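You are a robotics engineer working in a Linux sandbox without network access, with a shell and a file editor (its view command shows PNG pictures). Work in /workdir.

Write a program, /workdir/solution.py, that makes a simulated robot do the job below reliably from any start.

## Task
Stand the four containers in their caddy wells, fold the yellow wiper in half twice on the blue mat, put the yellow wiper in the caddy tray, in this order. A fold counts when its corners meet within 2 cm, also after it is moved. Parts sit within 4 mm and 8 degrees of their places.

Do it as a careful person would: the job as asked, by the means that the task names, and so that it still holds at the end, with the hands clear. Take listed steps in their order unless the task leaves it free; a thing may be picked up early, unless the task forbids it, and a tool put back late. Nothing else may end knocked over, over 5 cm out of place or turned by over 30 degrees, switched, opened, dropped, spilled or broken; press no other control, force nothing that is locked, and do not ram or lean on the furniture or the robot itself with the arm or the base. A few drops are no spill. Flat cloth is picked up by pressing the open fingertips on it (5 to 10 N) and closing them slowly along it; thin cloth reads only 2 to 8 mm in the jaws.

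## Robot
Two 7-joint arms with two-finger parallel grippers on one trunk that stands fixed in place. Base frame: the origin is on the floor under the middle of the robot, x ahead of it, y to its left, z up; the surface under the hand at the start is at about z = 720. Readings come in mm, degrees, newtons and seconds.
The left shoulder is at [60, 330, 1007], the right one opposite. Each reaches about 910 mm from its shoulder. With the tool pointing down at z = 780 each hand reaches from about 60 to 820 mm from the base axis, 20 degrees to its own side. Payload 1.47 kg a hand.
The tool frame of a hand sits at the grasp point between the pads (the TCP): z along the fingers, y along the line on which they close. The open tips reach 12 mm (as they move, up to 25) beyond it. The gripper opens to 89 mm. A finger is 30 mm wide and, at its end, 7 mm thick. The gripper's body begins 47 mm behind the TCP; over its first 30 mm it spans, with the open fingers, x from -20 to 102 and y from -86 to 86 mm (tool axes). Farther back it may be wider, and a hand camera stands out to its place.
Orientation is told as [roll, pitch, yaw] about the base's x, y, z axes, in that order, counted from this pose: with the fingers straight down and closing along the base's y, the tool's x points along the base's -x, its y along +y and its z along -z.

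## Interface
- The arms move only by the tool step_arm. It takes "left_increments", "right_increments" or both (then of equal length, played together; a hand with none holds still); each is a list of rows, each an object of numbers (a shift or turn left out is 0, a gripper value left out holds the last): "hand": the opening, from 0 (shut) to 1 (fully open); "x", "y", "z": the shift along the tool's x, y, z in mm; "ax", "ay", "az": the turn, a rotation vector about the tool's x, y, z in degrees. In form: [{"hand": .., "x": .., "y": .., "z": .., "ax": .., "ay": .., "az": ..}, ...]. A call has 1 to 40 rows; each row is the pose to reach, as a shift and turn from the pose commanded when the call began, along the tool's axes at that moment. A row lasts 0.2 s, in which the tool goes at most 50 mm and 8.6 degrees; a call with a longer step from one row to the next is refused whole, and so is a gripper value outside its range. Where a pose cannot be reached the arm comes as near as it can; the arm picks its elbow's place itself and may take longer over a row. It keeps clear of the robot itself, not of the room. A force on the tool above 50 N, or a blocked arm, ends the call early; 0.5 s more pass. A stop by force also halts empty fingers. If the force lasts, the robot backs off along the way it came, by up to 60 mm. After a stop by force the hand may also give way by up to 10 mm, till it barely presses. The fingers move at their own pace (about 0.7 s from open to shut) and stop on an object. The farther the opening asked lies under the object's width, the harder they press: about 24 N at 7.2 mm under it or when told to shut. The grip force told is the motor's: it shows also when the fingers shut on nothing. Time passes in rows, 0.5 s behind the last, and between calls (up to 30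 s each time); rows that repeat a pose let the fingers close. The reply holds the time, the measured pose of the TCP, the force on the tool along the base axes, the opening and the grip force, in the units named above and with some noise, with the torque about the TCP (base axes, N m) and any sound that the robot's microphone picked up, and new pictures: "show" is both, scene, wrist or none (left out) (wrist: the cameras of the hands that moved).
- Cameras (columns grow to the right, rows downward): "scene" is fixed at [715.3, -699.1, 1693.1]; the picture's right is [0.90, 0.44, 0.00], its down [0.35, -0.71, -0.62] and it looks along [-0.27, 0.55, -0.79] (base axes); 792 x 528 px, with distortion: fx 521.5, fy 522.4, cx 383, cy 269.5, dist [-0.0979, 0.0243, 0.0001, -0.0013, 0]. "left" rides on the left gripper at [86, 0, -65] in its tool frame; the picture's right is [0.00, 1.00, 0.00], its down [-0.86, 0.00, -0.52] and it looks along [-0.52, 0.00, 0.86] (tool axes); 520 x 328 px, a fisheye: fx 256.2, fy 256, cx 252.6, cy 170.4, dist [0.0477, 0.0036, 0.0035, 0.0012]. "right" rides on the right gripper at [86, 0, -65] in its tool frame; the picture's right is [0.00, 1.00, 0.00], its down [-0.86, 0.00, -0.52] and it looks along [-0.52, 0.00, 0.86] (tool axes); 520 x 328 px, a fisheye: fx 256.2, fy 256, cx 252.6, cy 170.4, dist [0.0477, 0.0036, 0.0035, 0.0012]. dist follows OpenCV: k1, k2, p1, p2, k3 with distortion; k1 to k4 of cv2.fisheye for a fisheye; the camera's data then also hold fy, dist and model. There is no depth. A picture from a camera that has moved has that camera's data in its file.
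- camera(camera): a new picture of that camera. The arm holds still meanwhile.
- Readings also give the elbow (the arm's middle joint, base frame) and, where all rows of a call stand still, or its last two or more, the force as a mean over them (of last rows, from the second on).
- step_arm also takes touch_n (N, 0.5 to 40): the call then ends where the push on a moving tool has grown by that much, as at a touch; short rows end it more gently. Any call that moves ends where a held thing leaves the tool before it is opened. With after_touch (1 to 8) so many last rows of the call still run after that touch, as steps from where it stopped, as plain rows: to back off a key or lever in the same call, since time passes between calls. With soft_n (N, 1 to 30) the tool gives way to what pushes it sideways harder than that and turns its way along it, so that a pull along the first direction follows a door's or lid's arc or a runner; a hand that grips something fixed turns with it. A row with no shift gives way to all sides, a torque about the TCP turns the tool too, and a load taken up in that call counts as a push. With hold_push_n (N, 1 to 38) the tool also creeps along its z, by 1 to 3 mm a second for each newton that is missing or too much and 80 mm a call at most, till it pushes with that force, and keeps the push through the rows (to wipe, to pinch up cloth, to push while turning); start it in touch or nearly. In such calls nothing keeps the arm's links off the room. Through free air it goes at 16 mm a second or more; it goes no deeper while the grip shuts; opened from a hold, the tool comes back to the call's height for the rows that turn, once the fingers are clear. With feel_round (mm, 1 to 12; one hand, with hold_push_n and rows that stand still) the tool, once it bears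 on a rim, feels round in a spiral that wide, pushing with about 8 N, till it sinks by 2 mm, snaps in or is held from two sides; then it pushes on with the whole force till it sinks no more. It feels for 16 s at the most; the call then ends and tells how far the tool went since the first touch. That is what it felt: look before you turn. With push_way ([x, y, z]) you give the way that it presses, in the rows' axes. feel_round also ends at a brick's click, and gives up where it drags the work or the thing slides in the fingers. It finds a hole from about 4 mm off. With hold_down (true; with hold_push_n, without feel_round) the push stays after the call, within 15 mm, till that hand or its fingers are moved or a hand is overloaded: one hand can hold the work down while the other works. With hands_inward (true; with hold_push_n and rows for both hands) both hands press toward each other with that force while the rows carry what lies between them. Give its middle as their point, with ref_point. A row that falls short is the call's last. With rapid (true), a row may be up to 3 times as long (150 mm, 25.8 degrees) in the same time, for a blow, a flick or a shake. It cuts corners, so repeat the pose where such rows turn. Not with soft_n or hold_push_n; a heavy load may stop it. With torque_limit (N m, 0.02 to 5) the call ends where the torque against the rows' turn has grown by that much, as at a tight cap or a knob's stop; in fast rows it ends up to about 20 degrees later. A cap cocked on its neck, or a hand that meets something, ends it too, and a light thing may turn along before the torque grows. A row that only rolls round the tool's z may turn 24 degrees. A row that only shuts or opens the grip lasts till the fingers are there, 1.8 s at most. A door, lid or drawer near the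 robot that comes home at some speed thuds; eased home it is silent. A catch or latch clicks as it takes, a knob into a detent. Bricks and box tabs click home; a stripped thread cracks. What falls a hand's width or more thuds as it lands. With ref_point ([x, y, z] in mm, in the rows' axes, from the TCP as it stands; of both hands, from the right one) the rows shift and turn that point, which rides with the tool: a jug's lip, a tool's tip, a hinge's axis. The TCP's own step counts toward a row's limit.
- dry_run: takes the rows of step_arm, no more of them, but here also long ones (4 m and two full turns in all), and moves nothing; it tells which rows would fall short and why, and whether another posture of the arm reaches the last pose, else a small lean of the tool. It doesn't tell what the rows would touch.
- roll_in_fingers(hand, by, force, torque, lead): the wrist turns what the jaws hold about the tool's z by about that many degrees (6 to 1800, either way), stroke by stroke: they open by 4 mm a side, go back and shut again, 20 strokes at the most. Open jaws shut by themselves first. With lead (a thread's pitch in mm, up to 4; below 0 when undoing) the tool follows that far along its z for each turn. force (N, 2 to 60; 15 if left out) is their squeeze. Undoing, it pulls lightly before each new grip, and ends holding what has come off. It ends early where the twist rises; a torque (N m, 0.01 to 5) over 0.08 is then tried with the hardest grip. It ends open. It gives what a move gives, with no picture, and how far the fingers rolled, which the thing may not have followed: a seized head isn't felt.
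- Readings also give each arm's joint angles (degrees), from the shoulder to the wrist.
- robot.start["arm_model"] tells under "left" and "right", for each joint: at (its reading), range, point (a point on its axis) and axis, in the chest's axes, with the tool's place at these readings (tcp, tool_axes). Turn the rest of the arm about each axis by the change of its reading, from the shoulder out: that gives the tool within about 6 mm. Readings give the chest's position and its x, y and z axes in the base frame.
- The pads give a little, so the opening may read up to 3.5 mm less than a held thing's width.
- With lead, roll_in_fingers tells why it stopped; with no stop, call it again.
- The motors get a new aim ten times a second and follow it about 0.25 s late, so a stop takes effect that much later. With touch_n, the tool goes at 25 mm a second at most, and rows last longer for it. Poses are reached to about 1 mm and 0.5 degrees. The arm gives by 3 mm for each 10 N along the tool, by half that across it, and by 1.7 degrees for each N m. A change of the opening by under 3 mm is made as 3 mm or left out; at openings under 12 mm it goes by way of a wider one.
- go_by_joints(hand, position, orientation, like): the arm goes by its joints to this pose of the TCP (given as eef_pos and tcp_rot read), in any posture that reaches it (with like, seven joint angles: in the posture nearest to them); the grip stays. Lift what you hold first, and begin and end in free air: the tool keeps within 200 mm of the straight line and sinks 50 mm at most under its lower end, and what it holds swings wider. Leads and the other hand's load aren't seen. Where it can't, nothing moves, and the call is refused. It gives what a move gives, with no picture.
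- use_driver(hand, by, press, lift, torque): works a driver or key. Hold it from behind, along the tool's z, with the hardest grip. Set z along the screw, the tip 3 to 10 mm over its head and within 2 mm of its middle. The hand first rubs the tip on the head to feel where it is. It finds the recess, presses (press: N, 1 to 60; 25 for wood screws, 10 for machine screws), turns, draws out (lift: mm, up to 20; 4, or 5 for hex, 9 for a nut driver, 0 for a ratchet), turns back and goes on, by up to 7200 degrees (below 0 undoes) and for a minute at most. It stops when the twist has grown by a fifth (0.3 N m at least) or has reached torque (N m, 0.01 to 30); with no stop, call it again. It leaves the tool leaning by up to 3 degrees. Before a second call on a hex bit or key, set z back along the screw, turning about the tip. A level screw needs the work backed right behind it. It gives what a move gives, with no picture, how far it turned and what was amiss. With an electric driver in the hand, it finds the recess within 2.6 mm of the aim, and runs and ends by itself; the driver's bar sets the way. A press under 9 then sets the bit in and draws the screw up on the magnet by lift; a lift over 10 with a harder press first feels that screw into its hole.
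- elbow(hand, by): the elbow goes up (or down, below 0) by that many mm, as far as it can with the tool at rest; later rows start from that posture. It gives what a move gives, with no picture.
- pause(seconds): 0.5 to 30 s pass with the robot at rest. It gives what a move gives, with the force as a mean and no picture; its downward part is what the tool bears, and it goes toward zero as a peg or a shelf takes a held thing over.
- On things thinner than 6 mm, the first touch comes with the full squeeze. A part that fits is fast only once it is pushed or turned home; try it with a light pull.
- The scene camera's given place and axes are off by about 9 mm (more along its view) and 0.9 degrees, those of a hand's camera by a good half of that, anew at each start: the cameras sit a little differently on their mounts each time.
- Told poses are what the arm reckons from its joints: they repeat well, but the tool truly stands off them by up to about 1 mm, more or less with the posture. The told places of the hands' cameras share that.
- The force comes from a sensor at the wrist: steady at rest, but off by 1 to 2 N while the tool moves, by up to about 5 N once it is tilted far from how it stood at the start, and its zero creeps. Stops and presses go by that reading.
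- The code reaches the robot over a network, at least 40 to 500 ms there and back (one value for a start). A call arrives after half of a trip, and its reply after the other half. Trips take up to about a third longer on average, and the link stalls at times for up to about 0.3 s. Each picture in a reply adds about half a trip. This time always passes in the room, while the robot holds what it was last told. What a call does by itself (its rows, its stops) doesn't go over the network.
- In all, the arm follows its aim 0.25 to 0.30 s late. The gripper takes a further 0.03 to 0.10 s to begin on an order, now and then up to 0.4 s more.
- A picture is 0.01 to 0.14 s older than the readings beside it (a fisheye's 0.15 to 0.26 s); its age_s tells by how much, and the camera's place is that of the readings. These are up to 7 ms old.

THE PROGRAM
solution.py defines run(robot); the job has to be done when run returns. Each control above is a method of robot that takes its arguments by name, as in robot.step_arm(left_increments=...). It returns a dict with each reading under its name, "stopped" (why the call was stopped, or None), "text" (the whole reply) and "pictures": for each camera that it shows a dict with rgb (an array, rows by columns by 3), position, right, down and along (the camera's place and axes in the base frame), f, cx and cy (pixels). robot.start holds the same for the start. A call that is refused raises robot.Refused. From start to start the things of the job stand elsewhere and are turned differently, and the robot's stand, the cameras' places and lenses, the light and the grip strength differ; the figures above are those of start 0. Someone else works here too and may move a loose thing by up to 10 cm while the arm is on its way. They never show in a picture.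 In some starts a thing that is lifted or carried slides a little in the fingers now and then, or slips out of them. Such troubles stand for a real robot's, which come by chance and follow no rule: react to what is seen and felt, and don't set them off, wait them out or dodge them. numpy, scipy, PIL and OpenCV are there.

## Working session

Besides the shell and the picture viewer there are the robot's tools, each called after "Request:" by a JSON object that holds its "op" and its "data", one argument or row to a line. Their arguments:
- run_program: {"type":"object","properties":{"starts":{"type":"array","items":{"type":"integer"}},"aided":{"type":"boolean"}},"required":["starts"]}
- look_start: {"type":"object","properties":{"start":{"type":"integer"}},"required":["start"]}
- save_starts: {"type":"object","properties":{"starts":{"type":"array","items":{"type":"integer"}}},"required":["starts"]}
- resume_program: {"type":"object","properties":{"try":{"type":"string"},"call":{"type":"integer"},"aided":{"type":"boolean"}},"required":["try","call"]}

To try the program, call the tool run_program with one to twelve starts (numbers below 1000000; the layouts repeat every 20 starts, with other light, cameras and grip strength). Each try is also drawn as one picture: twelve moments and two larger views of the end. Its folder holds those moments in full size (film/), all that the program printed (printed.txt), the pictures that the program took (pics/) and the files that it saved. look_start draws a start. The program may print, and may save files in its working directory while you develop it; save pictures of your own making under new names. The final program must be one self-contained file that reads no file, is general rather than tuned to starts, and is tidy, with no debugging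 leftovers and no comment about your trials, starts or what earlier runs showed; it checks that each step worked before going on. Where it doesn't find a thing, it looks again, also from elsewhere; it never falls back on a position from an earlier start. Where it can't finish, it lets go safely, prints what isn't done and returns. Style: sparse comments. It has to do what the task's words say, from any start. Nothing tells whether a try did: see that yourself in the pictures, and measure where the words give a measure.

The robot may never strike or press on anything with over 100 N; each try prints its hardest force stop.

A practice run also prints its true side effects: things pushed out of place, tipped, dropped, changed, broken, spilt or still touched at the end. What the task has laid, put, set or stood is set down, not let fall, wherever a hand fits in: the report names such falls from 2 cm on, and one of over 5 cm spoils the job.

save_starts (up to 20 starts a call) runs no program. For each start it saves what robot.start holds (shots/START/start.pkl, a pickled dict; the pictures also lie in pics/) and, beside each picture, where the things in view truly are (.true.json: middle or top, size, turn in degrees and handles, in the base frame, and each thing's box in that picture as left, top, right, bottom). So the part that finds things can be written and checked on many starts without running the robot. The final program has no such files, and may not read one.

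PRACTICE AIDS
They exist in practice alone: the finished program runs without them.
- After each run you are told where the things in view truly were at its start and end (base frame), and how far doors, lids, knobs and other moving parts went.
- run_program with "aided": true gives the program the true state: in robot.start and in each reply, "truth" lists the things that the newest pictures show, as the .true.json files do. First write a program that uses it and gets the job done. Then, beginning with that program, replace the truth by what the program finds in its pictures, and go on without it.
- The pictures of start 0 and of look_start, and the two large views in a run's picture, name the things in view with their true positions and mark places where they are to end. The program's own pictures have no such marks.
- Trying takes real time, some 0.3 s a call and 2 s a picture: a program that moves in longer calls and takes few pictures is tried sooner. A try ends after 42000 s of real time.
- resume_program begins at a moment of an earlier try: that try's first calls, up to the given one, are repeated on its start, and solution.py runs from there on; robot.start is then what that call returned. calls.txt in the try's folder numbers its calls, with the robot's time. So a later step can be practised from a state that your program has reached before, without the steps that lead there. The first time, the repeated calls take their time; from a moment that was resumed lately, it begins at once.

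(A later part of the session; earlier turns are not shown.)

```bash
cd /workdir && cat src/p3_bench.py
```

```text
# ---------------------------------------------------------------- the bench

TRAVEL_Z = 900.0


def hand_boxes(opening, load=None):
    """The hand and its load as boxes in the tool frame (lower and upper corners, y mirrored)."""
    gap = opening / 2
    boxes = [[(-15, gap, -12), (15, gap + 12, 25)], [(-17, gap, -47), (17, gap + 34, -12)],
             [(-20, 0, -150), (20, 86, -47)], [(20, 0, -110), (102, 35, -47)], [(-55, 0, -260), (50, 50, -58)]]
    if load:
        boxes.append([(-0.85 * load.radius, 0, -20), (0.85 * load.radius, load.radius, load.grasp)])
    return np.array(boxes, float)


def container_points(container, foot, axis=UP):
    """Points all over a container."""
    side = unit(np.cross(axis, [0.0, 1.0, 0.0] if axis[2] > 0.5 else UP))
    ring = heading(np.arange(0, 360, 36)).T @ np.array([side, np.cross(axis, side)])
    body = 90 if container is RINSE else container.height
    rings = [(h, container.radius) for h in np.linspace(10, body, 5)] + [(container.height, 2.0), container.lid[:2]]
    return np.concatenate([foot + h * axis + r * ring for h, r in rings])


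class Bench:
    """What is known of the work place, and the looks that tell it."""

    def __init__(self, robot):
        self.robot = robot
        self.arms = Arms(robot)
        self.mounts = {h: np.zeros(6) for h in HANDS}
        self.middle = None
        self.caddy = None
        self.standing = {}
        self.lying = {}
        self.seated = set()
        self.heap = np.zeros((0, 2))

    def look(self, hand):
        reply = self.robot.camera(camera=hand)
        keep(hand, reply, self.mounts[hand])  #D
        return View(reply["pictures"][hand], self.mounts[hand])

    def look_from(self, poses):
        self.arms.rise(poses, TRAVEL_Z)
        self.arms.move(poses, rest=2, opening=JAW_SPAN, speed=240)
        return {hand: self.look(hand) for hand in poses}

    def well(self, container):
        return self.caddy[:2] + turned(container.well, self.caddy[2])

    def survey(self, shift):
        """Calibrate the hand cameras and find the mat, the caddy and the things on the mat."""
        self.arms.park(HANDS)
        middle = 470 + shift
        for _ in range(2):
            over = middle
            first = self.look_from({h: view_pose([over + 50, 320 * SIDE[h]], 380, 180) for h in HANDS})
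            middle = find_mat(first.values())
            if abs(middle - over) < 55:
                break
        caddy, share = find_caddy(first["right"], [middle - 40, -320], (120, 220))
        if share < 0.4:
            raise Trouble("the caddy was not found")
        views = {h: [first[h]] for h in HANDS}
        for yaw in (90, 270):
            side = heading(yaw)
            seen = self.look_from({"left": view_pose([middle - 20, 300] - 40 * side, 340, yaw),
                                   "right": view_pose(caddy[:2] + [70, 0] - 25 * side, 260, yaw, 15)})
            for hand in HANDS:
                views[hand].append(seen[hand])
        self.mounts, self.middle, self.caddy = calibrate(views, middle, caddy)
        note("survey", self.mounts, self.middle, self.caddy)  #D
        self.note_containers(views["left"] + views["right"][:1], CONTAINERS, [self.middle, 250], (215, 450))
        self.note_heap([views["left"][0], views["right"][0]])

    def note_containers(self, views, containers, centre, half, least=0.6):
        found = []
        for container in containers:
            spot, fit = find_upright(views, container, centre, half)
            note("  see", container.name, spot, round(fit, 2), off(container, spot))  #D
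            if fit > least:
                self.standing[container] = spot
                self.lying.pop(container, None)
                found.append(container)
        return found

    def note_lying(self, view, container, centre, half):
        middle, angle, fit = find_lying([view], container, centre, half)
        note("  lying?", container.name, middle, angle, round(fit, 2), off(container, middle))  #D
        if fit > 0.75:
            self.lying[container] = middle, angle
        return fit > 0.75

    def note_heap(self, views):
        grid = plane_grid([self.middle, 0], (230, 450), 12.0)
        covered = sum(v.sample(colour_maps(v)["yellow"], lift(grid, MAT_Z + 15)) for v in views) > 0.6
        self.heap = grid[ndimage.binary_opening(covered, np.ones((2, 2)))]

    def obstacles(self, but=None):
        """Points on everything that stands on the mat."""
        found = [lift(self.heap, MAT_Z + 53), caddy_rims(self.caddy)[0]]
        found += [container_points(c, lift(spot, MAT_Z)) for c, spot in self.standing.items() if c is not but]
        found += [container_points(c, lift(self.well(c), CADDY_FLOOR)) for c in self.seated if c is not but]
        for container, (middle, angle) in self.lying.items():
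            if container is not but:
                foot = lift(middle - heading(angle) * container.height / 2, self.ground(middle) + container.radius)
                found.append(container_points(container, foot, lift(heading(angle), 0)))
        return np.concatenate(found)

    def in_tray(self, spot, margin=0.0):
        return np.all(np.abs(turned(spot - self.caddy[:2], -self.caddy[2])) < TRAY_HALF - margin, -1)

    def ground(self, spot):
        return CADDY_FLOOR if self.in_tray(spot) else MAT_Z

    def clearance(self, poses, opening, obstacles, load=None):
        """The gap that the hand keeps at each pose; a gap along the tool counts threefold."""
        poses = np.array(poses, float)
        axes = Rotation.from_euler("xyz", poses[:, :2:-1], degrees=True).as_matrix() * [-1, 1, -1]
        near = obstacles[norm(obstacles[:, None, :2] - poses[::4, :2]).min(1) < 260]
        local = (near - poses[:, None, :3]) @ axes
        local[..., 1] = np.abs(local[..., 1])
        least = np.full(len(poses), 100.0)
        for low, high in hand_boxes(opening, load):
            least = np.minimum(least, norm((local - np.clip(local, low, high)) * [1, 1, 3]).min(1, initial=100))
            corners = np.array(list(itertools.product((low[0], high[0]), (-high[1], high[1]), (low[2], high[2]))))
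            corners = corners @ axes.transpose(0, 2, 1) + poses[:, None, :3]
            least = np.minimum(least, (self.far_limit(corners[..., 2]) - corners[..., 0]).min(1))
        return least

    def far_limit(self, z):
        """What stands behind the mat leans away from it."""
        return self.middle + MAT_DEPTH / 2 + 8 + 0.33 * (z - MAT_Z)

    def on_mat(self, spot, margin):
        return np.abs(spot[..., 0] - self.middle) < MAT_DEPTH / 2 - margin


class Containers:
    """Stands the containers in their wells; what only the left hand reaches is first set down for the right."""

    def __init__(self, bench):
        self.bench, self.arms = bench, bench.arms

    @staticmethod
    def opening(container):
        return min(2 * container.radius + 24, JAW_SPAN)

    def best_grasp(self, hand, container, spot, prefer):
        """The pose and clearance of the best grasp at a spot, or None where the hand does not reach."""
        poses = [Pose(*spot, MAT_Z + container.grasp, yaw) for yaw in np.arange(0, 360, 10.0)]
        poses = [p for p in poses if reachable(hand, p, turn=140) and reachable(hand, p._replace(z=TRAVEL_Z))]
        if not poses:
            return None
        gaps = self.bench.clearance(poses, self.opening(container), self.bench.obstacles(container))
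        best = np.argmax(np.minimum(gaps, 22) - 0.02 * np.abs(wrap(np.array([p.yaw for p in poses]) - prefer)))
        return poses[best], gaps[best]

    def choose_hand(self, container):
        """The right hand where it has a good grasp, else the hand with the better one."""
        spot = self.bench.standing[container]
        grasps = {h: self.best_grasp(h, container, spot, 270 if h == "right" else 180) for h in HANDS}
        options = [(min(g[1], 10) + (h == "right"), h) for h, g in grasps.items() if g]
        if not options:
            raise Trouble(f"the {container.name} is out of reach")
        return max(options)

    def search(self, container):
        """Look for a container from more and more places."""
        bench = self.bench
        last = bench.standing.pop(container, None)
        bench.lying.pop(container, None)
        places = [(bench.middle + 20, y, yaw) for y, yaw in ((300, 180), (60, 180), (-300, 180), (500, 180), (300, 250),
                                                            (200, 110), (-150, 270), (-300, 110))]
        if last is not None:
            places.sort(key=lambda p: abs(p[1] - last[1]))
        views = []
        for x, y, yaw in places:
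            hand = "left" if y > 0 else "right"
            pose = view_pose([x, y], 340, yaw)
            if not reachable(hand, pose):
                continue
            self.arms.park([h for h in HANDS if h != hand])
            views.append(bench.look_from({hand: pose})[hand])
            if self.is_seated(views[-1], container):
                bench.seated.add(container)
                return
            bench.note_containers(views[-1:], [container], [bench.middle, y], (260, 400), least=0.72)
            if container in bench.standing or bench.note_lying(views[-1], container, [bench.middle, y], (240, 330)):
                return
        raise Trouble(f"the {container.name} was not found")

    def is_seated(self, view, container):
        well = self.bench.well(container)
        spot, fit = find_upright([view], container._replace(bands=container.bands[1:]), well, 12, CADDY_FLOOR)
        note("  seated?", container.name, spot - well, round(fit, 2))  #D
        return fit > 0.6 and norm(spot - well) < 9

    def aim(self, hand, container):
        """Bring the open hand over the container, looking again on the way; gives the grasp."""
        bench, arms = self.bench, self.arms
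        arms.park([h for h in HANDS if h != hand])
        arms.rise([hand], TRAVEL_Z)
        for _ in range(4):
            known = bench.standing[container]
            plan = self.best_grasp(hand, container, known, 270 if hand == "right" else 180)
            if not plan:
                break
            grasp = plan[0]
            arms.rise([hand], TRAVEL_Z)
            arms.go({hand: grasp._replace(z=TRAVEL_Z)}, opening=JAW_SPAN, rest=2, speed=240)
            view = bench.look(hand)
            for other, spot in list(bench.standing.items()):
                if other is not container and norm(spot - known) < 220:
                    bench.note_containers([view], [other], spot, 110, least=0.85)
            if not bench.note_containers([view], [container], known, 120, least=0.6):
                break
            if norm(bench.standing[container] - known) > 12:
                continue
            grasp = grasp._replace(x=bench.standing[container][0], y=bench.standing[container][1])
            gap = bench.clearance([grasp], self.opening(container), bench.obstacles(container))[0]
            if gap < min(4, plan[1] - 3):
                continue
            arms.go({hand: grasp._replace(z=MAT_Z + container.height + 30)}, opening=self.opening(container), rest=2)
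            near = bench.look(hand)
            spot, fit = find_upright([near], container, grasp[:2], 16)
            note("  near", container.name, spot, round(fit, 2), off(container, spot), "yaw", grasp.yaw, "gap", gap)  #D
            if fit > 0.6 and norm(spot - grasp[:2]) < 8:
                bench.standing[container] = spot
                return grasp._replace(x=spot[0], y=spot[1])
        raise Trouble(f"the {container.name} is not where it was seen")

    def holds(self, hand, container):
        return abs(self.arms.width(hand) - 2 * container.radius + 2) < 4.5

    def pick(self, hand, container):
        grasp = self.aim(hand, container)
        self.arms.go({hand: grasp._replace(z=self.arms.pose(hand).z)})
        if self.arms.move({hand: grasp}, speed=25, touch_n=5):
            raise Trouble(f"the hand met something over the {container.name}")
        self.arms.grip([hand], 2 * container.radius - 9)
        note("  grip", hand, self.arms.width(hand), self.arms.read(hand, "gripper_force"), self.arms.read(hand, "force"))  #D
        if not self.holds(hand, container):
            raise Trouble(f"the {container.name} is not in the fingers")

    def route(self, hand, container, goal, heights):
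        """The lowest and shortest clear way to a pose over the goal, as poses to pass."""
        start, obstacles = self.arms.pose(hand), self.bench.obstacles(container)
        yaws = np.array([start.yaw, azimuth(hand, goal) + 180 + wrist_turn(hand, goal)])
        ends = np.array([start[:2], goal[:2]])
        vias = plane_grid([self.bench.middle, ends[:, 1].mean()], (180, 300), 30.0).reshape(-1, 2)
        vias = np.vstack([ends.mean(0), vias[np.argsort(norm(vias - ends[0]) + norm(vias - ends[1]))[:120]]])
        share = np.linspace(0, 1, 16)[:, None]
        for foot in heights:
            z = foot + container.grasp
            tight = self.bench.clearance([Pose(*p, z, yaw) for p, yaw in zip(ends, yaws)], 2 * container.radius,
                                         obstacles, container).min()
            for via, turn in itertools.product(vias, (0.5, 1, 0)):
                corners = np.array([Pose(*ends[0], z, yaws[0]), Pose(*via, z, yaws[0] + turn * (yaws[1] - yaws[0])),
                                    Pose(*ends[1], z, yaws[1])])
                poses = np.vstack([a + (b - a) * share for a, b in zip(corners, corners[1:])])
                if (reachable(hand, Pose(*corners[1])) and self.bench.clearance(
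                        poses, 2 * container.radius, obstacles, container).min() > np.clip(tight - 2, 3, 14)):
                    return [Pose(*c) for c in corners]
        raise Trouble(f"there is no clear way for the {container.name}")

    def carry(self, hand, container, goal, heights):
        way = self.route(hand, container, goal, heights)
        note("  route", np.round(way).tolist())  #D
        for pose, speed in zip(way, (80, 160, 160)):
            self.arms.go({hand: pose}, speed=speed)
            self.bench.standing[container] = np.array(pose[:2])
            if not self.holds(hand, container):
                raise Trouble(f"the {container.name} slipped out")

    def free_spot(self, hand, container):
        """A clear place on the mat, near the hand, where the right hand can take the container."""
        bench, here = self.bench, np.array(self.arms.pose(hand)[:2])
        obstacles = bench.obstacles(container)
        spots = plane_grid([bench.middle, 0], (165, 330), 15.0).reshape(-1, 2)
        room = norm(spots[:, None] - obstacles[:, :2]).min(1) - container.radius
        room[bench.in_tray(spots)] = 0
        cost = norm(spots - here) + 0.5 * spots[:, 1] + 8 * np.maximum(70 - room, 0)
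        for k in np.argsort(cost):
            taken = self.best_grasp("right", container, spots[k], 270) if room[k] > 20 else None
            if taken and taken[1] > 15 and reach_margin("right", taken[0]._replace(z=TRAVEL_Z)) > 30:
                put = self.best_grasp(hand, container, spots[k], self.arms.pose(hand).yaw)
                if put and put[1] > 15:
                    return put[0]
        raise Trouble("there is no free place on the mat")

    def let_go(self, hand, container):
        self.arms.grip([hand], self.opening(container) - 8)
        self.arms.rise([hand], TRAVEL_Z, speed=150)

    def set_down(self, hand, container):
        goal = self.free_spot(hand, container)
        self.carry(hand, container, goal, MAT_Z + np.array([18, 62, 160]))
        if self.arms.pose(hand).z > goal.z + 30:
            self.arms.move({hand: goal._replace(z=goal.z + 25)}, speed=100)
        touched = self.arms.feel_down(hand, goal.z - 8, 3)
        note("  set", touched, self.arms.pose(hand).z - goal.z, self.arms.read(hand, "force"))  #D
        self.let_go(hand, container)

    def seat_pose(self, container):
        bench = self.bench
        poses = [Pose(*bench.well(container), CADDY_FLOOR + container.grasp, bench.caddy[2] + yaw) for yaw in (270, 90)]
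        gaps = bench.clearance(poses, self.opening(container) - 8, bench.obstacles(container))
        return poses[int(gaps[0] < min(gaps[1], 8))]

    def check_caddy(self, view):
        caddy, share = fit_caddy([view], self.bench.caddy)
        note("  caddy", caddy - self.bench.caddy, share)  #D
        if share < 0.25:
            caddy, share = find_caddy(view, self.bench.caddy[:2], 110)
        moved = share >= 0.3 and norm(caddy[:2] - self.bench.caddy[:2]) + 2.5 * abs(caddy[2] - self.bench.caddy[2]) > 2
        if moved:
            self.bench.caddy = caddy
        return moved

    def insert(self, container):
        """Lower the held container into its well; tells whether it went down to the floor."""
        arms = self.arms
        for _ in range(3):
            seat = self.seat_pose(container)
            self.carry("right", container, seat, WELL_TOP + np.array([28, 130]))
            arms.go({"right": seat._replace(z=seat.z + 55)}, speed=100, rest=2)
            if not self.check_caddy(self.bench.look("right")):
                break
        arms.feel_down("right", seat.z + 36, 3, 25)
        arms.move({"right": seat._replace(z=arms.pose("right").z)})
        touched = arms.move({"right": seat._replace(z=seat.z - 5)}, speed=14, touch_n=4)
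        note("  down", bool(touched), np.array(arms.pose("right")) - seat, arms.read("right", "force"))  #D
        for radius in (4, 8):
            if arms.pose("right").z > seat.z + 14 and self.holds("right", container):
                arms.send({"right": [{"z": 0.0}] * 2}, hold_push_n=8, feel_round=radius)
                note("  feel", np.array(arms.pose("right")) - seat, arms.state["text"][-300:])  #D
        if not self.holds("right", container):
            raise Trouble(f"the {container.name} slipped out")
        return arms.pose("right").z < seat.z + 14

    def raising(self, container, middle, angle):
        """Poses that take a lying container with a slanted hand, turn it upright and set it down."""
        ground = self.bench.ground(middle)
        length = min(0.57 * container.height, 62) + 31 - container.radius
        take = Pose(*(middle + heading(angle) * (length - container.height / 2)), ground + 31, angle, 45)
        high = take._replace(z=ground + length + 30)
        return [take, high, high._replace(pitch=0), high._replace(pitch=-45), take._replace(z=ground + length, pitch=-45)]

    def can_raise(self, hand, container, middle, angle):
        bench, poses = self.bench, self.raising(container, middle, angle)
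        return (not bench.in_tray(middle, -60) and bench.on_mat(np.array(poses[0][:2]), 45)
                and all(reachable(hand, p, 30, 125) for p in poses + [poses[0]._replace(z=TRAVEL_Z)])
                and bench.clearance(poses, JAW_SPAN, bench.obstacles(container)).min() > 15)

    def look_at_lying(self, container):
        """The hand that reaches the lying container, and its grasp from above after a look from there."""
        bench = self.bench
        for _ in range(3):
            middle, angle = bench.lying[container]
            options = [(h, Pose(*middle, bench.ground(middle) + 28, angle + turn)) for h in HANDS for turn in (0, 180)]
            options = [o for o in options if reachable(*o) and reachable(o[0], o[1]._replace(z=TRAVEL_Z))]
            if not options:
                break
            gaps = bench.clearance([p for _, p in options], self.opening(container), bench.obstacles(container))
            hand, grasp = options[np.argmax(np.minimum(gaps, 15) + 0.02 * np.array([reach_margin(*o) for o in options]))]
            self.arms.park([h for h in HANDS if h != hand])
            view = bench.look_from({hand: grasp._replace(z=TRAVEL_Z)})[hand]
            if not bench.note_lying(view, container, middle, 120):
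                break
            seen, heads = bench.lying[container]
            if norm(seen - middle) < 15 and abs(wrap(heads - angle)) < 15:
                return hand, Pose(*seen, grasp.z, grasp.yaw + wrap(heads - angle))
        raise Trouble(f"the {container.name} cannot be taken where it lies")

    def take_lying(self, hand, container, grasp):
        self.arms.go({hand: grasp._replace(z=TRAVEL_Z)}, opening=self.opening(container))
        self.arms.go({hand: grasp._replace(z=grasp.z + 70)}, speed=120)
        self.arms.feel_down(hand, grasp.z, 5, 25)
        self.arms.grip([hand], 2 * container.radius - 9)
        if not self.holds(hand, container):
            raise Trouble(f"the {container.name} is not in the fingers")

    def lay_for_raising(self, hand, container, grasp):
        """Move a lying container to where a slanted hand has room for it."""
        bench = self.bench
        middle, angle = bench.lying[container]
        spots = plane_grid([bench.middle, 0], (150, 510), 30.0).reshape(-1, 2)
        spots = spots[norm(spots[:, None] - bench.obstacles(container)[:, :2]).min(1) > 95]
        for spot, heads in itertools.product(spots[np.argsort(norm(spots - middle))], (90, 270, 135, 225, 180)):
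            goal = Pose(*spot, MAT_Z + 28, grasp.yaw + heads - angle)
            if reachable(hand, goal._replace(z=TRAVEL_Z), 25) and self.can_raise(hand, container, spot, heads):
                break
        else:
            raise Trouble(f"there is no room to stand the {container.name} up")
        self.take_lying(hand, container, grasp)
        for pose in (self.arms.pose(hand)._replace(z=TRAVEL_Z), goal._replace(z=TRAVEL_Z), goal._replace(z=goal.z + 25)):
            self.arms.go({hand: pose}, speed=130)
        self.arms.feel_down(hand, goal.z - 3, 3)
        self.let_go(hand, container)
        bench.lying[container] = spot, heads

    def stand_up(self, container):
        bench, arms = self.bench, self.arms
        for _ in range(3):
            hand, grasp = self.look_at_lying(container)
            hands = [h for h in (hand, *HANDS) if self.can_raise(h, container, *bench.lying[container])]
            if hands:
                break
            self.lay_for_raising(hand, container, grasp)
        else:
            raise Trouble(f"the {container.name} cannot be stood up")
        hand = hands[0]
        take, *turn, put = self.raising(container, *bench.lying[container])
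        arms.park([h for h in HANDS if h != hand])
        self.take_lying(hand, container, take)
        for pose in turn:
            arms.go({hand: pose}, speed=80)
        arms.feel_down(hand, put.z - 10, 3)
        arms.grip([hand], self.opening(container))
        arms.move({hand: Pose(*(put[:2] - 60 * heading(put.yaw)), put.z + 60, *put[3:])}, speed=80)
        arms.rise([hand], TRAVEL_Z + 30)
        del bench.lying[container]
        bench.standing[container] = put[:2] + (31 - container.radius) * heading(put.yaw)

    def stand(self, container):
        bench = self.bench
        if self.choose_hand(container)[1] == "left":
            self.pick("left", container)
            self.set_down("left", container)
        self.pick("right", container)
        if not self.insert(container):
            self.set_down("right", container)
            raise Trouble(f"the {container.name} did not go into its well")
        self.let_go("right", container)
        bench.standing.pop(container)
        bench.seated.add(container)

    def confirm(self):
        """Look at the wells, from a second side too where a container does not show."""
        bench = self.bench
        doubtful = set(bench.seated)
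        for spot, yaw in (((0, 10), 270), ((20, -40), 90), ((190, 0), 180)):
            if doubtful:
                pose = view_pose(bench.caddy[:2] + turned(spot, bench.caddy[2]), 370, yaw, 15)
                view = bench.look_from({"right": pose})["right"]
                self.check_caddy(view)
                doubtful = {c for c in doubtful if not self.is_seated(view, c)}
        bench.seated -= doubtful

    def run(self):
        bench = self.bench
        tries = dict.fromkeys(CONTAINERS, 0)
        while True:
            left = [c for c in CONTAINERS if c not in bench.seated and tries[c] < 6]
            if not left:
                self.confirm()
                if all(c in bench.seated or tries[c] >= 6 for c in CONTAINERS):
                    return
                continue
            container = left[0]
            try:
                for container in left:
                    if container not in bench.standing:
                        self.search(container)
                    if container in bench.lying:
                        self.stand_up(container)
                left = [c for c in left if c in bench.standing]
                if left:
                    container = max(left, key=lambda c: min(self.choose_hand(c)[0], 6))
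                    note("STAND", container.name, self.arms.state["t"])  #D
                    self.stand(container)
                    tries[container] += 1
            except Trouble as trouble:
                note("TROUBLE", str(trouble)[:90], np.array(self.arms.pose("left")), np.array(self.arms.pose("right")), self.arms.state["t"])  #D
                tries[container] += 1
                self.arms.grip(HANDS, JAW_SPAN - 10)
                self.arms.rise(HANDS, TRAVEL_Z, speed=100)
                bench.standing.pop(container, None)
```

Request:
{"op": "run_program", "data": {
  "starts": [5,13,14,1,6,4],
  "aided": true
}}

```text
start 5: the program ran to its end; ended at 410 s after 223 calls; force stops 0; side effects: none; picture: runs/022_start5/film.png
truly, at the start (base frame, mm): rinse bottle middle [411.0, 227.0, 790.0], turned -65.0 degrees; swab canister middle [332.0, 317.0, 773.0], turned 1.0 degrees; duster can middle [348.0, 412.0, 782.0], turned 9.0 degrees; lens fluid vial middle [419.0, 354.0, 764.0], turned 172.0 degrees; yellow wiper middle [429.0, -39.0, 734.0], its own corners [[459.0, 0.0, 721.0], [528.0, -42.0, 733.0], [341.0, -135.0, 721.0], [395.0, 35.0, 721.0]], 30% lying open; blue mat top [480.0, -30.0, 720.0], turned -90.0 degrees; caddy tray top [420.0, -340.0, 724.0], turned -90.0 degrees; wipe-down caddy middle [456.0, -340.0, 737.0], turned -90.0 degrees
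truly, at the end (base frame, mm): rinse bottle middle [561.0, -258.0, 794.0], turned -66.0 degrees; swab canister middle [560.0, -437.0, 777.0], turned 1.0 degrees; duster can middle [560.0, -377.0, 786.0], turned 19.0 degrees; lens fluid vial middle [560.0, -320.0, 768.0], turned -179.0 degrees; yellow wiper middle [460.0, -2.0, 723.0], its own corners [[583.0, -145.0, 721.0], [379.0, -141.0, 725.0], [307.0, 138.0, 721.0], [598.0, 148.0, 721.0]], 89% lying open; blue mat top [480.0, -30.0, 720.0], turned -90.0 degrees; caddy tray top [420.0, -340.0, 724.0], turned -90.0 degrees

start 13: the program ran to its end; ended at 1070 s after 556 calls; force stops 0; side effects: wk caddy tipped; wk caddy on the floor; wk tube on the floor; wk can on the floor; wk vial on the floor; picture: runs/022_start13/film.png
truly, at the start (base frame, mm): rinse bottle middle [541.0, 324.0, 790.0], turned 76.0 degrees; swab canister middle [665.0, 438.0, 773.0], turned 163.0 degrees; duster can middle [573.0, 107.0, 782.0], turned 47.0 degrees; lens fluid vial middle [525.0, 190.0, 764.0], turned 122.0 degrees; yellow wiper middle [642.0, -35.0, 736.0], its own corners [[656.0, 39.0, 721.0], [734.0, -16.0, 743.0], [582.0, -142.0, 721.0], [589.0, 25.0, 721.0]], 29% lying open; blue mat top [630.0, -30.0, 720.0], turned -90.0 degrees; caddy tray top [570.0, -340.0, 724.0], turned -90.0 degrees; wipe-down caddy middle [606.0, -340.0, 737.0], turned -90.0 degrees
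truly, at the end (base frame, mm): rinse bottle middle [710.0, -258.0, 790.0], turned 76.0 degrees; duster can middle [-125.0, -359.0, 21.0], turned 148.0 degrees; lens fluid vial middle [25.0, -310.0, 12.0], turned 167.0 degrees; yellow wiper middle [592.0, -6.0, 722.0], its own corners [[736.0, -156.0, 721.0], [444.0, -151.0, 722.0], [451.0, 144.0, 725.0], [740.0, 139.0, 721.0]], 99% lying open; blue mat top [630.0, -30.0, 720.0], turned -90.0 degrees

start 14: the program ran to its end; ended at 351 s after 207 calls; force stops 0; side effects: none; picture: runs/022_start14/film.png
truly, at the start (base frame, mm): rinse bottle middle [330.0, 550.0, 790.0], turned 102.0 degrees; swab canister middle [303.0, 318.0, 773.0], turned -148.0 degrees; duster can middle [529.0, 470.0, 782.0], turned -180.0 degrees; lens fluid vial middle [405.0, 590.0, 764.0], turned -7.0 degrees; yellow wiper middle [399.0, 60.0, 734.0], its own corners [[440.0, 83.0, 721.0], [490.0, 24.0, 740.0], [284.0, 4.0, 721.0], [403.0, 140.0, 721.0]], 29% lying open; blue mat top [430.0, 70.0, 720.0], turned -90.0 degrees; caddy tray top [370.0, -240.0, 724.0], turned -90.0 degrees; laser line leaflet middle [741.0, 50.0, 853.0], turned 90.0 degrees; wipe-down caddy middle [406.0, -240.0, 737.0], turned -90.0 degrees
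truly, at the end (base frame, mm): rinse bottle middle [510.0, -159.0, 794.0], turned 100.0 degrees; swab canister middle [511.0, -336.0, 777.0], turned -147.0 degrees; duster can middle [510.0, -277.0, 786.0], turned -180.0 degrees; lens fluid vial middle [511.0, -220.0, 768.0], turned -7.0 degrees; yellow wiper middle [464.0, 128.0, 727.0], its own corners [[542.0, -46.0, 721.0], [519.0, 210.0, 722.0], [432.0, 215.0, 722.0], [299.0, 67.0, 721.0]], 61% lying open; blue mat top [430.0, 70.0, 720.0], turned -90.0 degrees; caddy tray top [370.0, -240.0, 724.0], turned -90.0 degrees

start 1: the program ran to its end; ended at 399 s after 191 calls; force stops 0; side effects: none; picture: runs/022_start1/film.png
truly, at the start (base frame, mm): rinse bottle middle [343.0, 126.0, 790.0], turned -60.0 degrees; swab canister middle [566.0, 89.0, 773.0], turned -132.0 degrees; duster can middle [453.0, 232.0, 782.0], turned -147.0 degrees; lens fluid vial middle [318.0, 339.0, 764.0], turned -117.0 degrees; yellow wiper middle [400.0, -111.0, 734.0], its own corners [[453.0, -55.0, 721.0], [497.0, -142.0, 741.0], [294.0, -183.0, 721.0], [370.0, -31.0, 721.0]], 31% lying open; blue mat top [430.0, -80.0, 720.0], turned -90.0 degrees; caddy tray top [370.0, -390.0, 724.0], turned -90.0 degrees; wipe-down caddy middle [406.0, -390.0, 737.0], turned -90.0 degrees; laser line leaflet middle [741.0, -100.0, 853.0], turned 90.0 degrees
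truly, at the end (base frame, mm): rinse bottle middle [510.0, -307.0, 794.0], turned -60.0 degrees; swab canister middle [510.0, -487.0, 777.0], turned -132.0 degrees; duster can middle [510.0, -427.0, 786.0], turned -147.0 degrees; lens fluid vial middle [510.0, -371.0, 768.0], turned -106.0 degrees; yellow wiper middle [418.0, 219.0, 735.0], its own corners [[430.0, 190.0, 721.0], [534.0, 252.0, 721.0], [407.0, 89.0, 721.0], [418.0, 232.0, 721.0]], 33% lying open; blue mat top [430.0, -80.0, 720.0], turned -90.0 degrees; caddy tray top [370.0, -390.0, 724.0], turned -90.0 degrees

start 6: the program ran to its end; ended at 334 s after 176 calls; force stops 0; side effects: none; picture: runs/022_start6/film.png
truly, at the start (base frame, mm): rinse bottle middle [402.0, 107.0, 790.0], turned -30.0 degrees; swab canister middle [481.0, 242.0, 773.0], turned 169.0 degrees; duster can middle [234.0, 170.0, 782.0], turned 155.0 degrees; lens fluid vial middle [296.0, 182.0, 764.0], turned -133.0 degrees; yellow wiper middle [373.0, -86.0, 734.0], its own corners [[412.0, -49.0, 721.0], [462.0, -110.0, 733.0], [278.0, -150.0, 721.0], [330.0, -8.0, 721.0]], 30% lying open; blue mat top [430.0, -80.0, 720.0], turned -90.0 degrees; caddy tray top [370.0, -390.0, 724.0], turned -90.0 degrees; wipe-down caddy middle [406.0, -390.0, 737.0], turned -90.0 degrees; laser line leaflet middle [741.0, -100.0, 853.0], turned 90.0 degrees
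truly, at the end (base frame, mm): rinse bottle middle [511.0, -308.0, 794.0], turned -30.0 degrees; swab canister middle [510.0, -487.0, 777.0], turned 169.0 degrees; duster can middle [511.0, -428.0, 786.0], turned 155.0 degrees; lens fluid vial middle [511.0, -372.0, 768.0], turned -63.0 degrees; yellow wiper middle [413.0, -4.0, 738.0], its own corners [[439.0, -64.0, 735.0], [350.0, -36.0, 721.0], [471.0, 16.0, 737.0], [459.0, -8.0, 721.0]], 20% lying open; blue mat top [430.0, -80.0, 720.0], turned -90.0 degrees; caddy tray top [370.0, -391.0, 724.0], turned -90.0 degrees

start 4: the program ran to its end; ended at 365 s after 198 calls; force stops 0; side effects: none; picture: runs/022_start4/film.png
truly, at the start (base frame, mm): rinse bottle middle [343.0, 574.0, 790.0], turned -36.0 degrees; swab canister middle [376.0, 434.0, 773.0], turned 156.0 degrees; duster can middle [426.0, 246.0, 782.0], turned -12.0 degrees; lens fluid vial middle [636.0, 189.0, 764.0], turned 6.0 degrees; yellow wiper middle [407.0, 59.0, 734.0], its own corners [[439.0, 111.0, 721.0], [511.0, 81.0, 739.0], [327.0, -43.0, 721.0], [357.0, 141.0, 721.0]], 33% lying open; blue mat top [480.0, 70.0, 720.0], turned -90.0 degrees; caddy tray top [420.0, -240.0, 724.0], turned -90.0 degrees; wipe-down caddy middle [456.0, -240.0, 737.0], turned -90.0 degrees; laser line leaflet middle [791.0, 50.0, 853.0], turned 90.0 degrees
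truly, at the end (base frame, mm): rinse bottle middle [561.0, -158.0, 794.0], turned -37.0 degrees; swab canister middle [560.0, -335.0, 777.0], turned 156.0 degrees; duster can middle [561.0, -276.0, 786.0], turned -11.0 degrees; lens fluid vial middle [560.0, -220.0, 768.0], turned 7.0 degrees; yellow wiper middle [438.0, 100.0, 721.0], its own corners [[588.0, -48.0, 721.0], [291.0, -47.0, 722.0], [291.0, 250.0, 721.0], [584.0, 245.0, 723.0]], 100% lying open; blue mat top [480.0, 70.0, 720.0], turned -90.0 degrees; caddy tray top [420.0, -240.0, 724.0], turned -90.0 degrees
```

```bash
cd /workdir && head -90 runs/022_start13/log.txt | cut -c1-260; sed -n 1,70p runs/022_start13/calls.txt | cut -c1-200
```

```text
survey {'left': array([ 5. , -3.8,  5.4,  0. ,  0.2, -0.1]), 'right': array([-0. , -0.7,  6.4, -0.4, -0.1,  0.2])} 629.86 [ 569.5 -339.8   -0.2]
  see lens fluid vial [525.7 190.8] 0.93 ('v8', [0.7, 0.8])
  see swab canister [666.2 437.5] 0.96 ('v8', [1.2, -0.5])
  see duster can [573.3 109.6] 0.93 ('v8', [0.3, 2.6])
  see rinse bottle [540.7 324.9] 0.98 ('v8', [-0.3, 0.9])
STAND lens fluid vial 20.10
  see duster can [573.  109.2] 0.97 ('v9', [-0.0, 2.2])
  see rinse bottle [432.4 300.7] 0.16 ('v9', [-108.6, -23.3])
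  see lens fluid vial [525.6 190. ] 0.88 ('v9', [0.6, 0.0])
  near lens fluid vial [525.9 190.6] 0.90 ('v10', [0.9, 0.6]) yaw 260.00 gap 31.48
  grip left 22.90 21.7 [-0.4 -0.1  0.1]
  route [[525.0, 192.0, 819.0, 260.0, 0.0, 0.0], [510.0, 186.0, 819.0, 265.0, 0.0, 0.0], [495.0, 180.0, 819.0, 270.0, 0.0, 0.0]]
  set True 0.40 [-0.4  0.   0.2]
  see duster can [571.5 108.6] 0.97 ('v11', [-1.5, 1.6])
  see rinse bottle [428.1 260.4] 0.11 ('v11', [-112.9, -63.6])
  see lens fluid vial [494.5 177. ] 0.89 ('v11', [-0.5, -1.0])
  near lens fluid vial [494.5 177.6] 0.93 ('v12', [-0.5, -0.4]) yaw 270.00 gap 30.27
  grip right 22.90 17.8 [-0.2 -0.3 -0.2]
  route [[494.0, 178.0, 863.0, 270.0, 0.0, 0.0], [510.0, 79.0, 863.0, 270.0, 0.0, 0.0], [709.0, -320.0, 863.0, 270.0, 0.0, 0.0]]
  caddy [-0.2 -0.6  0.1] 0.63
  down True [ 0.7 -0.1 -0.3 -0.2 -0.1  0. ] [-0.1  0.1  0.1]
STAND swab canister 71.80
  see rinse bottle [592.3 357.8] 0.32 ('v14', [51.3, 33.8])
  see swab canister [665.5 438. ] 0.96 ('v14', [0.5, 0.0])
  near swab canister [665.5 437.6] 0.99 ('v15', [0.5, -0.4]) yaw 180.00 gap 92.88
  grip left 32.60 21.8 [-0.2  0.   0.1]
  route [[666.0, 437.0, 824.0, 180.0, 0.0, 0.0], [570.0, 226.0, 824.0, 180.0, 0.0, 0.0], [480.0, 195.0, 824.0, 180.0, 0.0, 0.0]]
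  set True -0.60 [0.  0.  0.2]
  see duster can [570.2 109.9] 0.98 ('v16', [-2.8, 2.9])
  see rinse bottle [561.5 307.5] 0.11 ('v16', [20.5, -16.5])
  see swab canister [478.  197.1] 0.96 ('v16', [-1.0, 0.1])
  near swab canister [479.  196.8] 0.98 ('v17', [-0.0, -0.2]) yaw 270.00 gap 35.80
  grip right 32.60 21.2 [ 0.2  0.2 -0.6]
  route [[479.0, 197.0, 868.0, 270.0, 0.0, 0.0], [540.0, -29.0, 868.0, 270.0, 0.0, 0.0], [709.0, -436.0, 868.0, 270.0, 0.0, 0.0]]
  caddy [ 0.4 -0.4 -0. ] 0.42
  down True [ 0.3 -0.3  0.   0.2 -0.3  0.1] [0.  0.2 0. ]
STAND duster can 129.90
  see rinse bottle [421.6 222.4] 0.11 ('v19', [-119.4, -101.6])
  see duster can [572.1 108.5] 0.78 ('v19', [-0.9, 1.5])
  near duster can [572.1 108.2] 0.76 ('v20', [-0.9, 1.2]) yaw 270.00 gap 67.54
  grip right 40.70 19.0 [ 0.4  0.1 -0.6]
  route [[572.0, 108.0, 874.0, 270.0, 0.0, 0.0], [660.0, -374.0, 874.0, 270.0, 0.0, 0.0], [709.0, -376.0, 874.0, 270.0, 0.0, 0.0]]
  caddy [ 0.  -0.4  0.1] 0.40
  down True [-0.2  0.3 36.4 -0.1  0.  -0.1] [-0.3 -0.2  0. ]
  feel [ 0.2  0.2 34.4 -0.4  0.1  0. ] 4.3, -29.1, 66.7, -78.5]
right_elbow: [293.0, -418.2, 1170.0]
right joints allow a turn about the tool's z of: [280.0, -100.0]
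the right tool went since the first touch: [0.2, 0.0, -2.0]
chest position: [-0.1, 0.0, 1006.9]
chest axes: [[1.0, 0.0, 0.0002], [0.0, 1.0, -0.0001], [-0.0002, 0.0001, 1.0]]
  feel [-1.8 -5.7 33.1 -0.2  0.   0.7] .4, -28.5, 64.7, -79.3]
right_elbow: [288.1, -420.0, 1175.1]
right joints allow a turn about the tool's z of: [280.0, -100.0]
the right tool went since the first touch: [-2.0, -5.7, -1.1]
chest position: [0.0, 0.0, 1006.9]
chest axes: [[1.0, 0.0, 0.0001], [0.0, 1.0, -0.0001], [-0.0001, 0.0001, 1.0]]
  route [[707.0, -382.0, 874.0, 270.0, 0.0, 0.0], [660.0, -348.0, 874.0, 270.0, 0.0, 0.0], [465.0, -135.0, 874.0, 270.0, 0.0, 0.0]]
  set True 36.70 [-0.5 -0.4  2.3]
TROUBLE the duster can did not go into its well [ 380.1  549.9 1020.   180.1    0.3    0. ] [ 469.1 -133.9  899.4  270.1   -0.1    0.4] 197.90
  seated? duster can [-16. -16.] 0.00
  see duster can [ 365.9 -104. ] 0.27 ('v22', [490.9, 255.0])
  lying? duster can [374.9 -39. ] 334.00 0.20 ('v22', [499.9, 320.0])
  seated? duster can [-16. -16.] 0.00
  see duster can [ 365.9 -344. ] 0.27 ('v23', [490.9, 15.0])
  lying? duster can [405.9 -67. ] 330.00 0.20 ('v23', [530.9, 292.0])
  seated? duster can [-16. -16.] 0.00
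  see duster can [ 390.6 -317.3] 0.30 ('v24', [515.6, 41.7])
  lying? duster can [ 392.9 -271. ] 120.00 0.13 ('v24', [517.9, 88.0])
  seated? duster can [-16. -16.] 0.00
  see duster can [409.5 203.1] 0.37 ('v25', [534.5, 562.1])
  lying? duster can [414.9 201. ] 87.00 0.20 ('v25', [539.9, 560.0])
  seated? duster can [-16. -16.] 0.00
  see duster can [839.9 -28. ] 0.27 ('v26', [964.9, 331.0])
  lying? duster can [412.9  57. ] 275.00 0.28 ('v26', [537.9, 416.0])
  seated? duster can [-16. -16.] 0.00
  see duster can [406.3  -7.1] 0.35 ('v27', [531.3, 351.9])
  lying? duster can [381.9  37. ] 314.00 0.34 ('v27', [506.9, 396.0])
  seated? duster can [-16. -16.] 0.00
  see duster can [ 383.2 -233.6] 0.39 ('v28', [508.2, 125.4])
  lying? duster can [ 388.9 -187. ] 303.00 0.20 ('v28', [513.9, 172.0])
  seated? duster can [-16. -16.] 0.00
  see duster can [ 396.2 -347.3] 0.39 ('v29', [521.2, 11.7])
  lying? duster can [ 377.9 -307. ] 160.00 0.30 ('v29', [502.9, 52.0])
TROUBLE the duster can was not found [ 381.   549.8 1020.4  180.    -0.1   -0.2] [ 629.1 -243.3  970.6  110.4   19.2    0.3] 241.60
  seated? duster can [-16. -16.] 0.00
  see duster can [ 365.9 -104. ] 0.27 ('v30', [490.9, 255.0])
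  lying? duster can [374.9 -40. ] 334.00 0.20 ('v30', [499.9, 319.0])
  seated? duster can [-16. -16.] 0.00
  see duster can [ 365.9 -344. ] 0.27 ('v31', [490.9, 15.0])
  lying? duster can [398.9 -74. ] 339.00 0.18 ('v31', [523.9, 285.0])
1 5.2 s step_arm
2 7.4 s step_arm
3 7.5 s camera
4 7.6 s camera
5 9.5 s step_arm
6 9.6 s camera
7 9.7 s camera
8 13.4 s step_arm
9 13.5 s camera
10 13.6 s camera
11 14.4 s step_arm
12 20.1 s step_arm
13 20.1 s camera
14 20.2 s camera
15 22.8 s step_arm
16 25.9 s step_arm
17 27.5 s step_arm
18 27.5 s camera
19 29.1 s step_arm
20 29.1 s camera
21 30.0 s step_arm
22 32.2 s step_arm
23 33.8 s step_arm
24 34.8 s step_arm
25 35.6 s step_arm
26 36.5 s step_arm
27 39.1 s step_arm
28 40.1 s step_arm
29 41.5 s step_arm
30 42.3 s step_arm
31 45.3 s step_arm
32 49.3 s step_arm
33 49.4 s camera
34 51.0 s step_arm
35 51.0 s camera
36 51.9 s step_arm
37 54.1 s step_arm
38 55.1 s step_arm
39 56.9 s step_arm
40 58.5 s step_arm
41 61.9 s step_arm
42 63.1 s step_arm
43 63.2 s camera
44 64.6 s step_arm
45 65.7 s step_arm
46 69.4 s step_arm
47 70.4 s step_arm
48 71.8 s step_arm
49 72.8 s step_arm
50 76.0 s step_arm
51 78.4 s step_arm
52 78.5 s camera
53 80.0 s step_arm
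54 80.0 s camera
55 80.9 s step_arm
56 83.7 s step_arm
57 85.5 s step_arm
58 86.9 s step_arm
59 89.2 s step_arm
60 90.5 s step_arm
61 93.0 s step_arm
62 94.3 s step_arm
63 95.7 s step_arm
64 96.5 s step_arm
65 99.5 s step_arm
66 101.6 s go_by_joints
67 105.7 s step_arm
68 105.7 s camera
69 107.3 s step_arm
70 107.3 s camera
```

View /workdir/runs/022_start13/film.png

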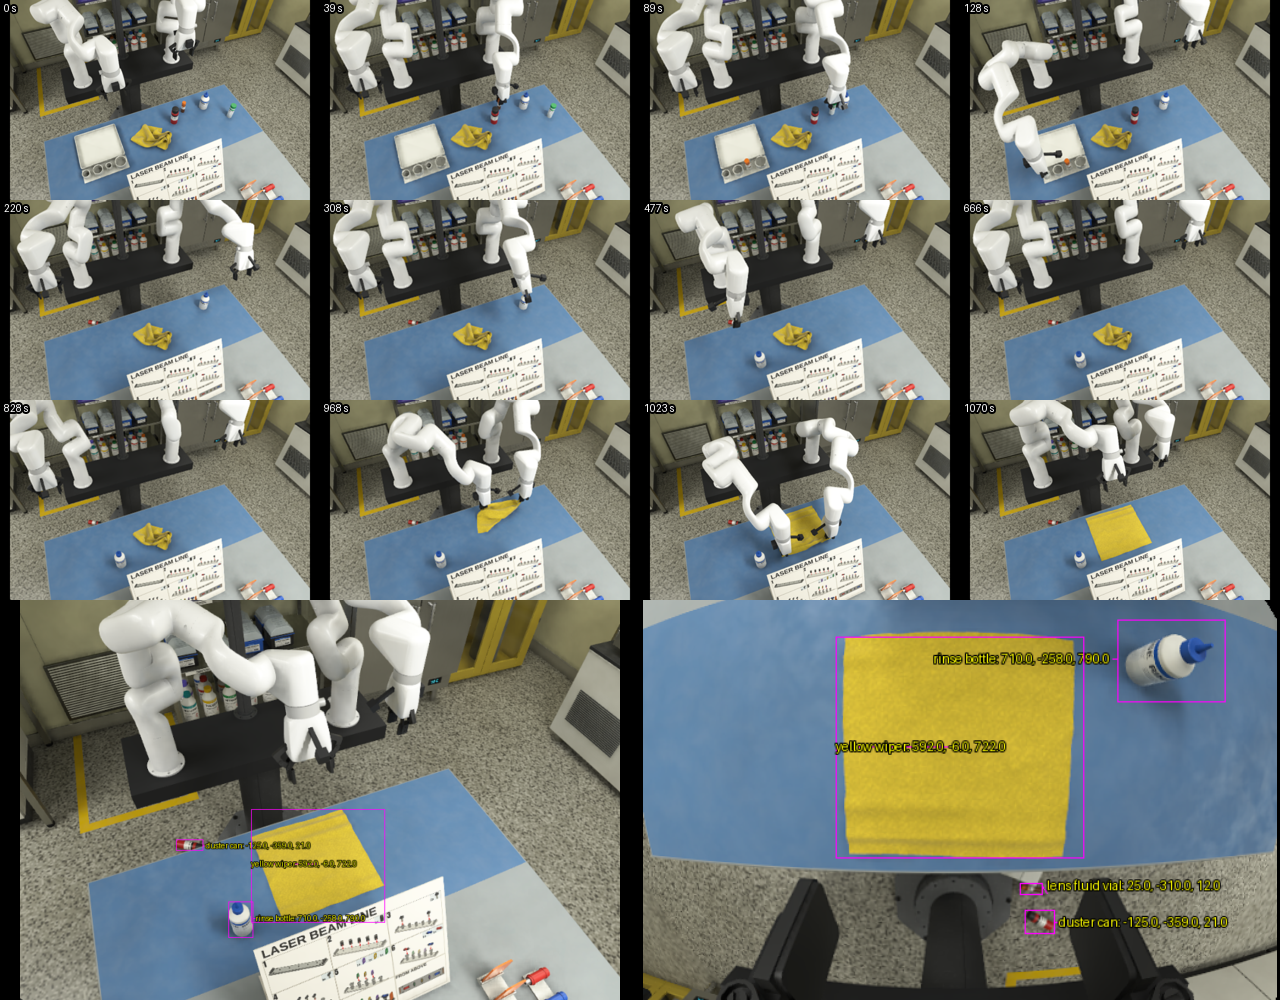

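```bash
cd /workdir && cat dev/vm.py; cat dev/L.py; python3 dev/vm.py 022_start13 19 20 21 22 2>&1 | tail -3; sed -n 84,125p runs/022_start13/calls.txt | tr '\n' ';'; ls runs/022_start13 | head -30
```

```text
import sys,glob,pickle,cv2,numpy as np
run=glob.glob('/workdir/runs/'+sys.argv[1]+'*')[0]
ims=[]
for n in sys.argv[2:]:
    f=glob.glob(run+'/v%03d_*.pkl'%int(n))[0]
    im=cv2.resize(pickle.load(open(f,'rb'))[0]['rgb'][...,::-1],(390,246),interpolation=cv2.INTER_AREA)
    cv2.putText(im,f.split('/')[-1][:-4],(3,14),0,.5,(0,0,255),1); ims.append(im)
c=min(4,len(ims))
while len(ims)%c: ims.append(ims[0]*0)
cv2.imwrite('/workdir/dev/m.png',np.vstack([np.hstack(ims[i:i+c]) for i in range(0,len(ims),c)]))
import pickle,sys,time,glob
for f in sorted(glob.glob('/workdir/src/p*.py')): exec(open(f).read())
np.set_printoptions(precision=2,suppress=True,linewidth=170)
def note(*a): pass
def V(run,n):
    f=glob.glob('/workdir/runs/%s*/v%03d_*.pkl'%(run,n))[0]
    p,m,t=pickle.load(open(f,'rb'))
    return View(p,m),{x['name']:x for x in (t or [])}
84 133.5 s step_arm;85 133.6 s camera;86 134.9 s step_arm;87 135.0 s camera;88 135.8 s step_arm;89 139.1 s step_arm;90 140.3 s step_arm;91 143.0 s step_arm;92 146.8 s step_arm;93 147.8 s step_arm;94 149.1 s step_arm;95 149.1 s camera;96 150.6 s step_arm;97 151.9 s step_arm;98 153.1 s step_arm;99 170.3 s step_arm;100 187.1 s step_arm;101 190.2 s step_arm;102 191.3 s step_arm;103 193.9 s step_arm;104 194.9 s step_arm;105 195.9 s step_arm;106 196.9 s step_arm;107 197.9 s step_arm;108 198.9 s step_arm;109 199.8 s step_arm;110 203.6 s step_arm;111 206.0 s step_arm;112 206.1 s camera;113 208.4 s step_arm;114 208.5 s camera;115 212.6 s step_arm;116 214.8 s step_arm;117 214.9 s camera;118 217.2 s step_arm;119 220.0 s step_arm;120 220.1 s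 camera;121 223.2 s step_arm;122 223.3 s camera;123 228.2 s step_arm;124 228.3 s camera;125 232.0 s step_arm;bench.pkl
c151.png
c152.png
c153.png
c154.png
c155.png
calls.txt
film
film.png
log.txt
pics
printed.txt
solution.py
v001_left.pkl
v002_right.pkl
v003_left.pkl
v004_right.pkl
v005_left.pkl
v006_right.pkl
v007_left.pkl
v008_right.pkl
v009_left.pkl
v010_left.pkl
v011_right.pkl
v012_right.pkl
v013_right.pkl
v014_left.pkl
v015_left.pkl
v016_right.pkl
v017_right.pkl
```

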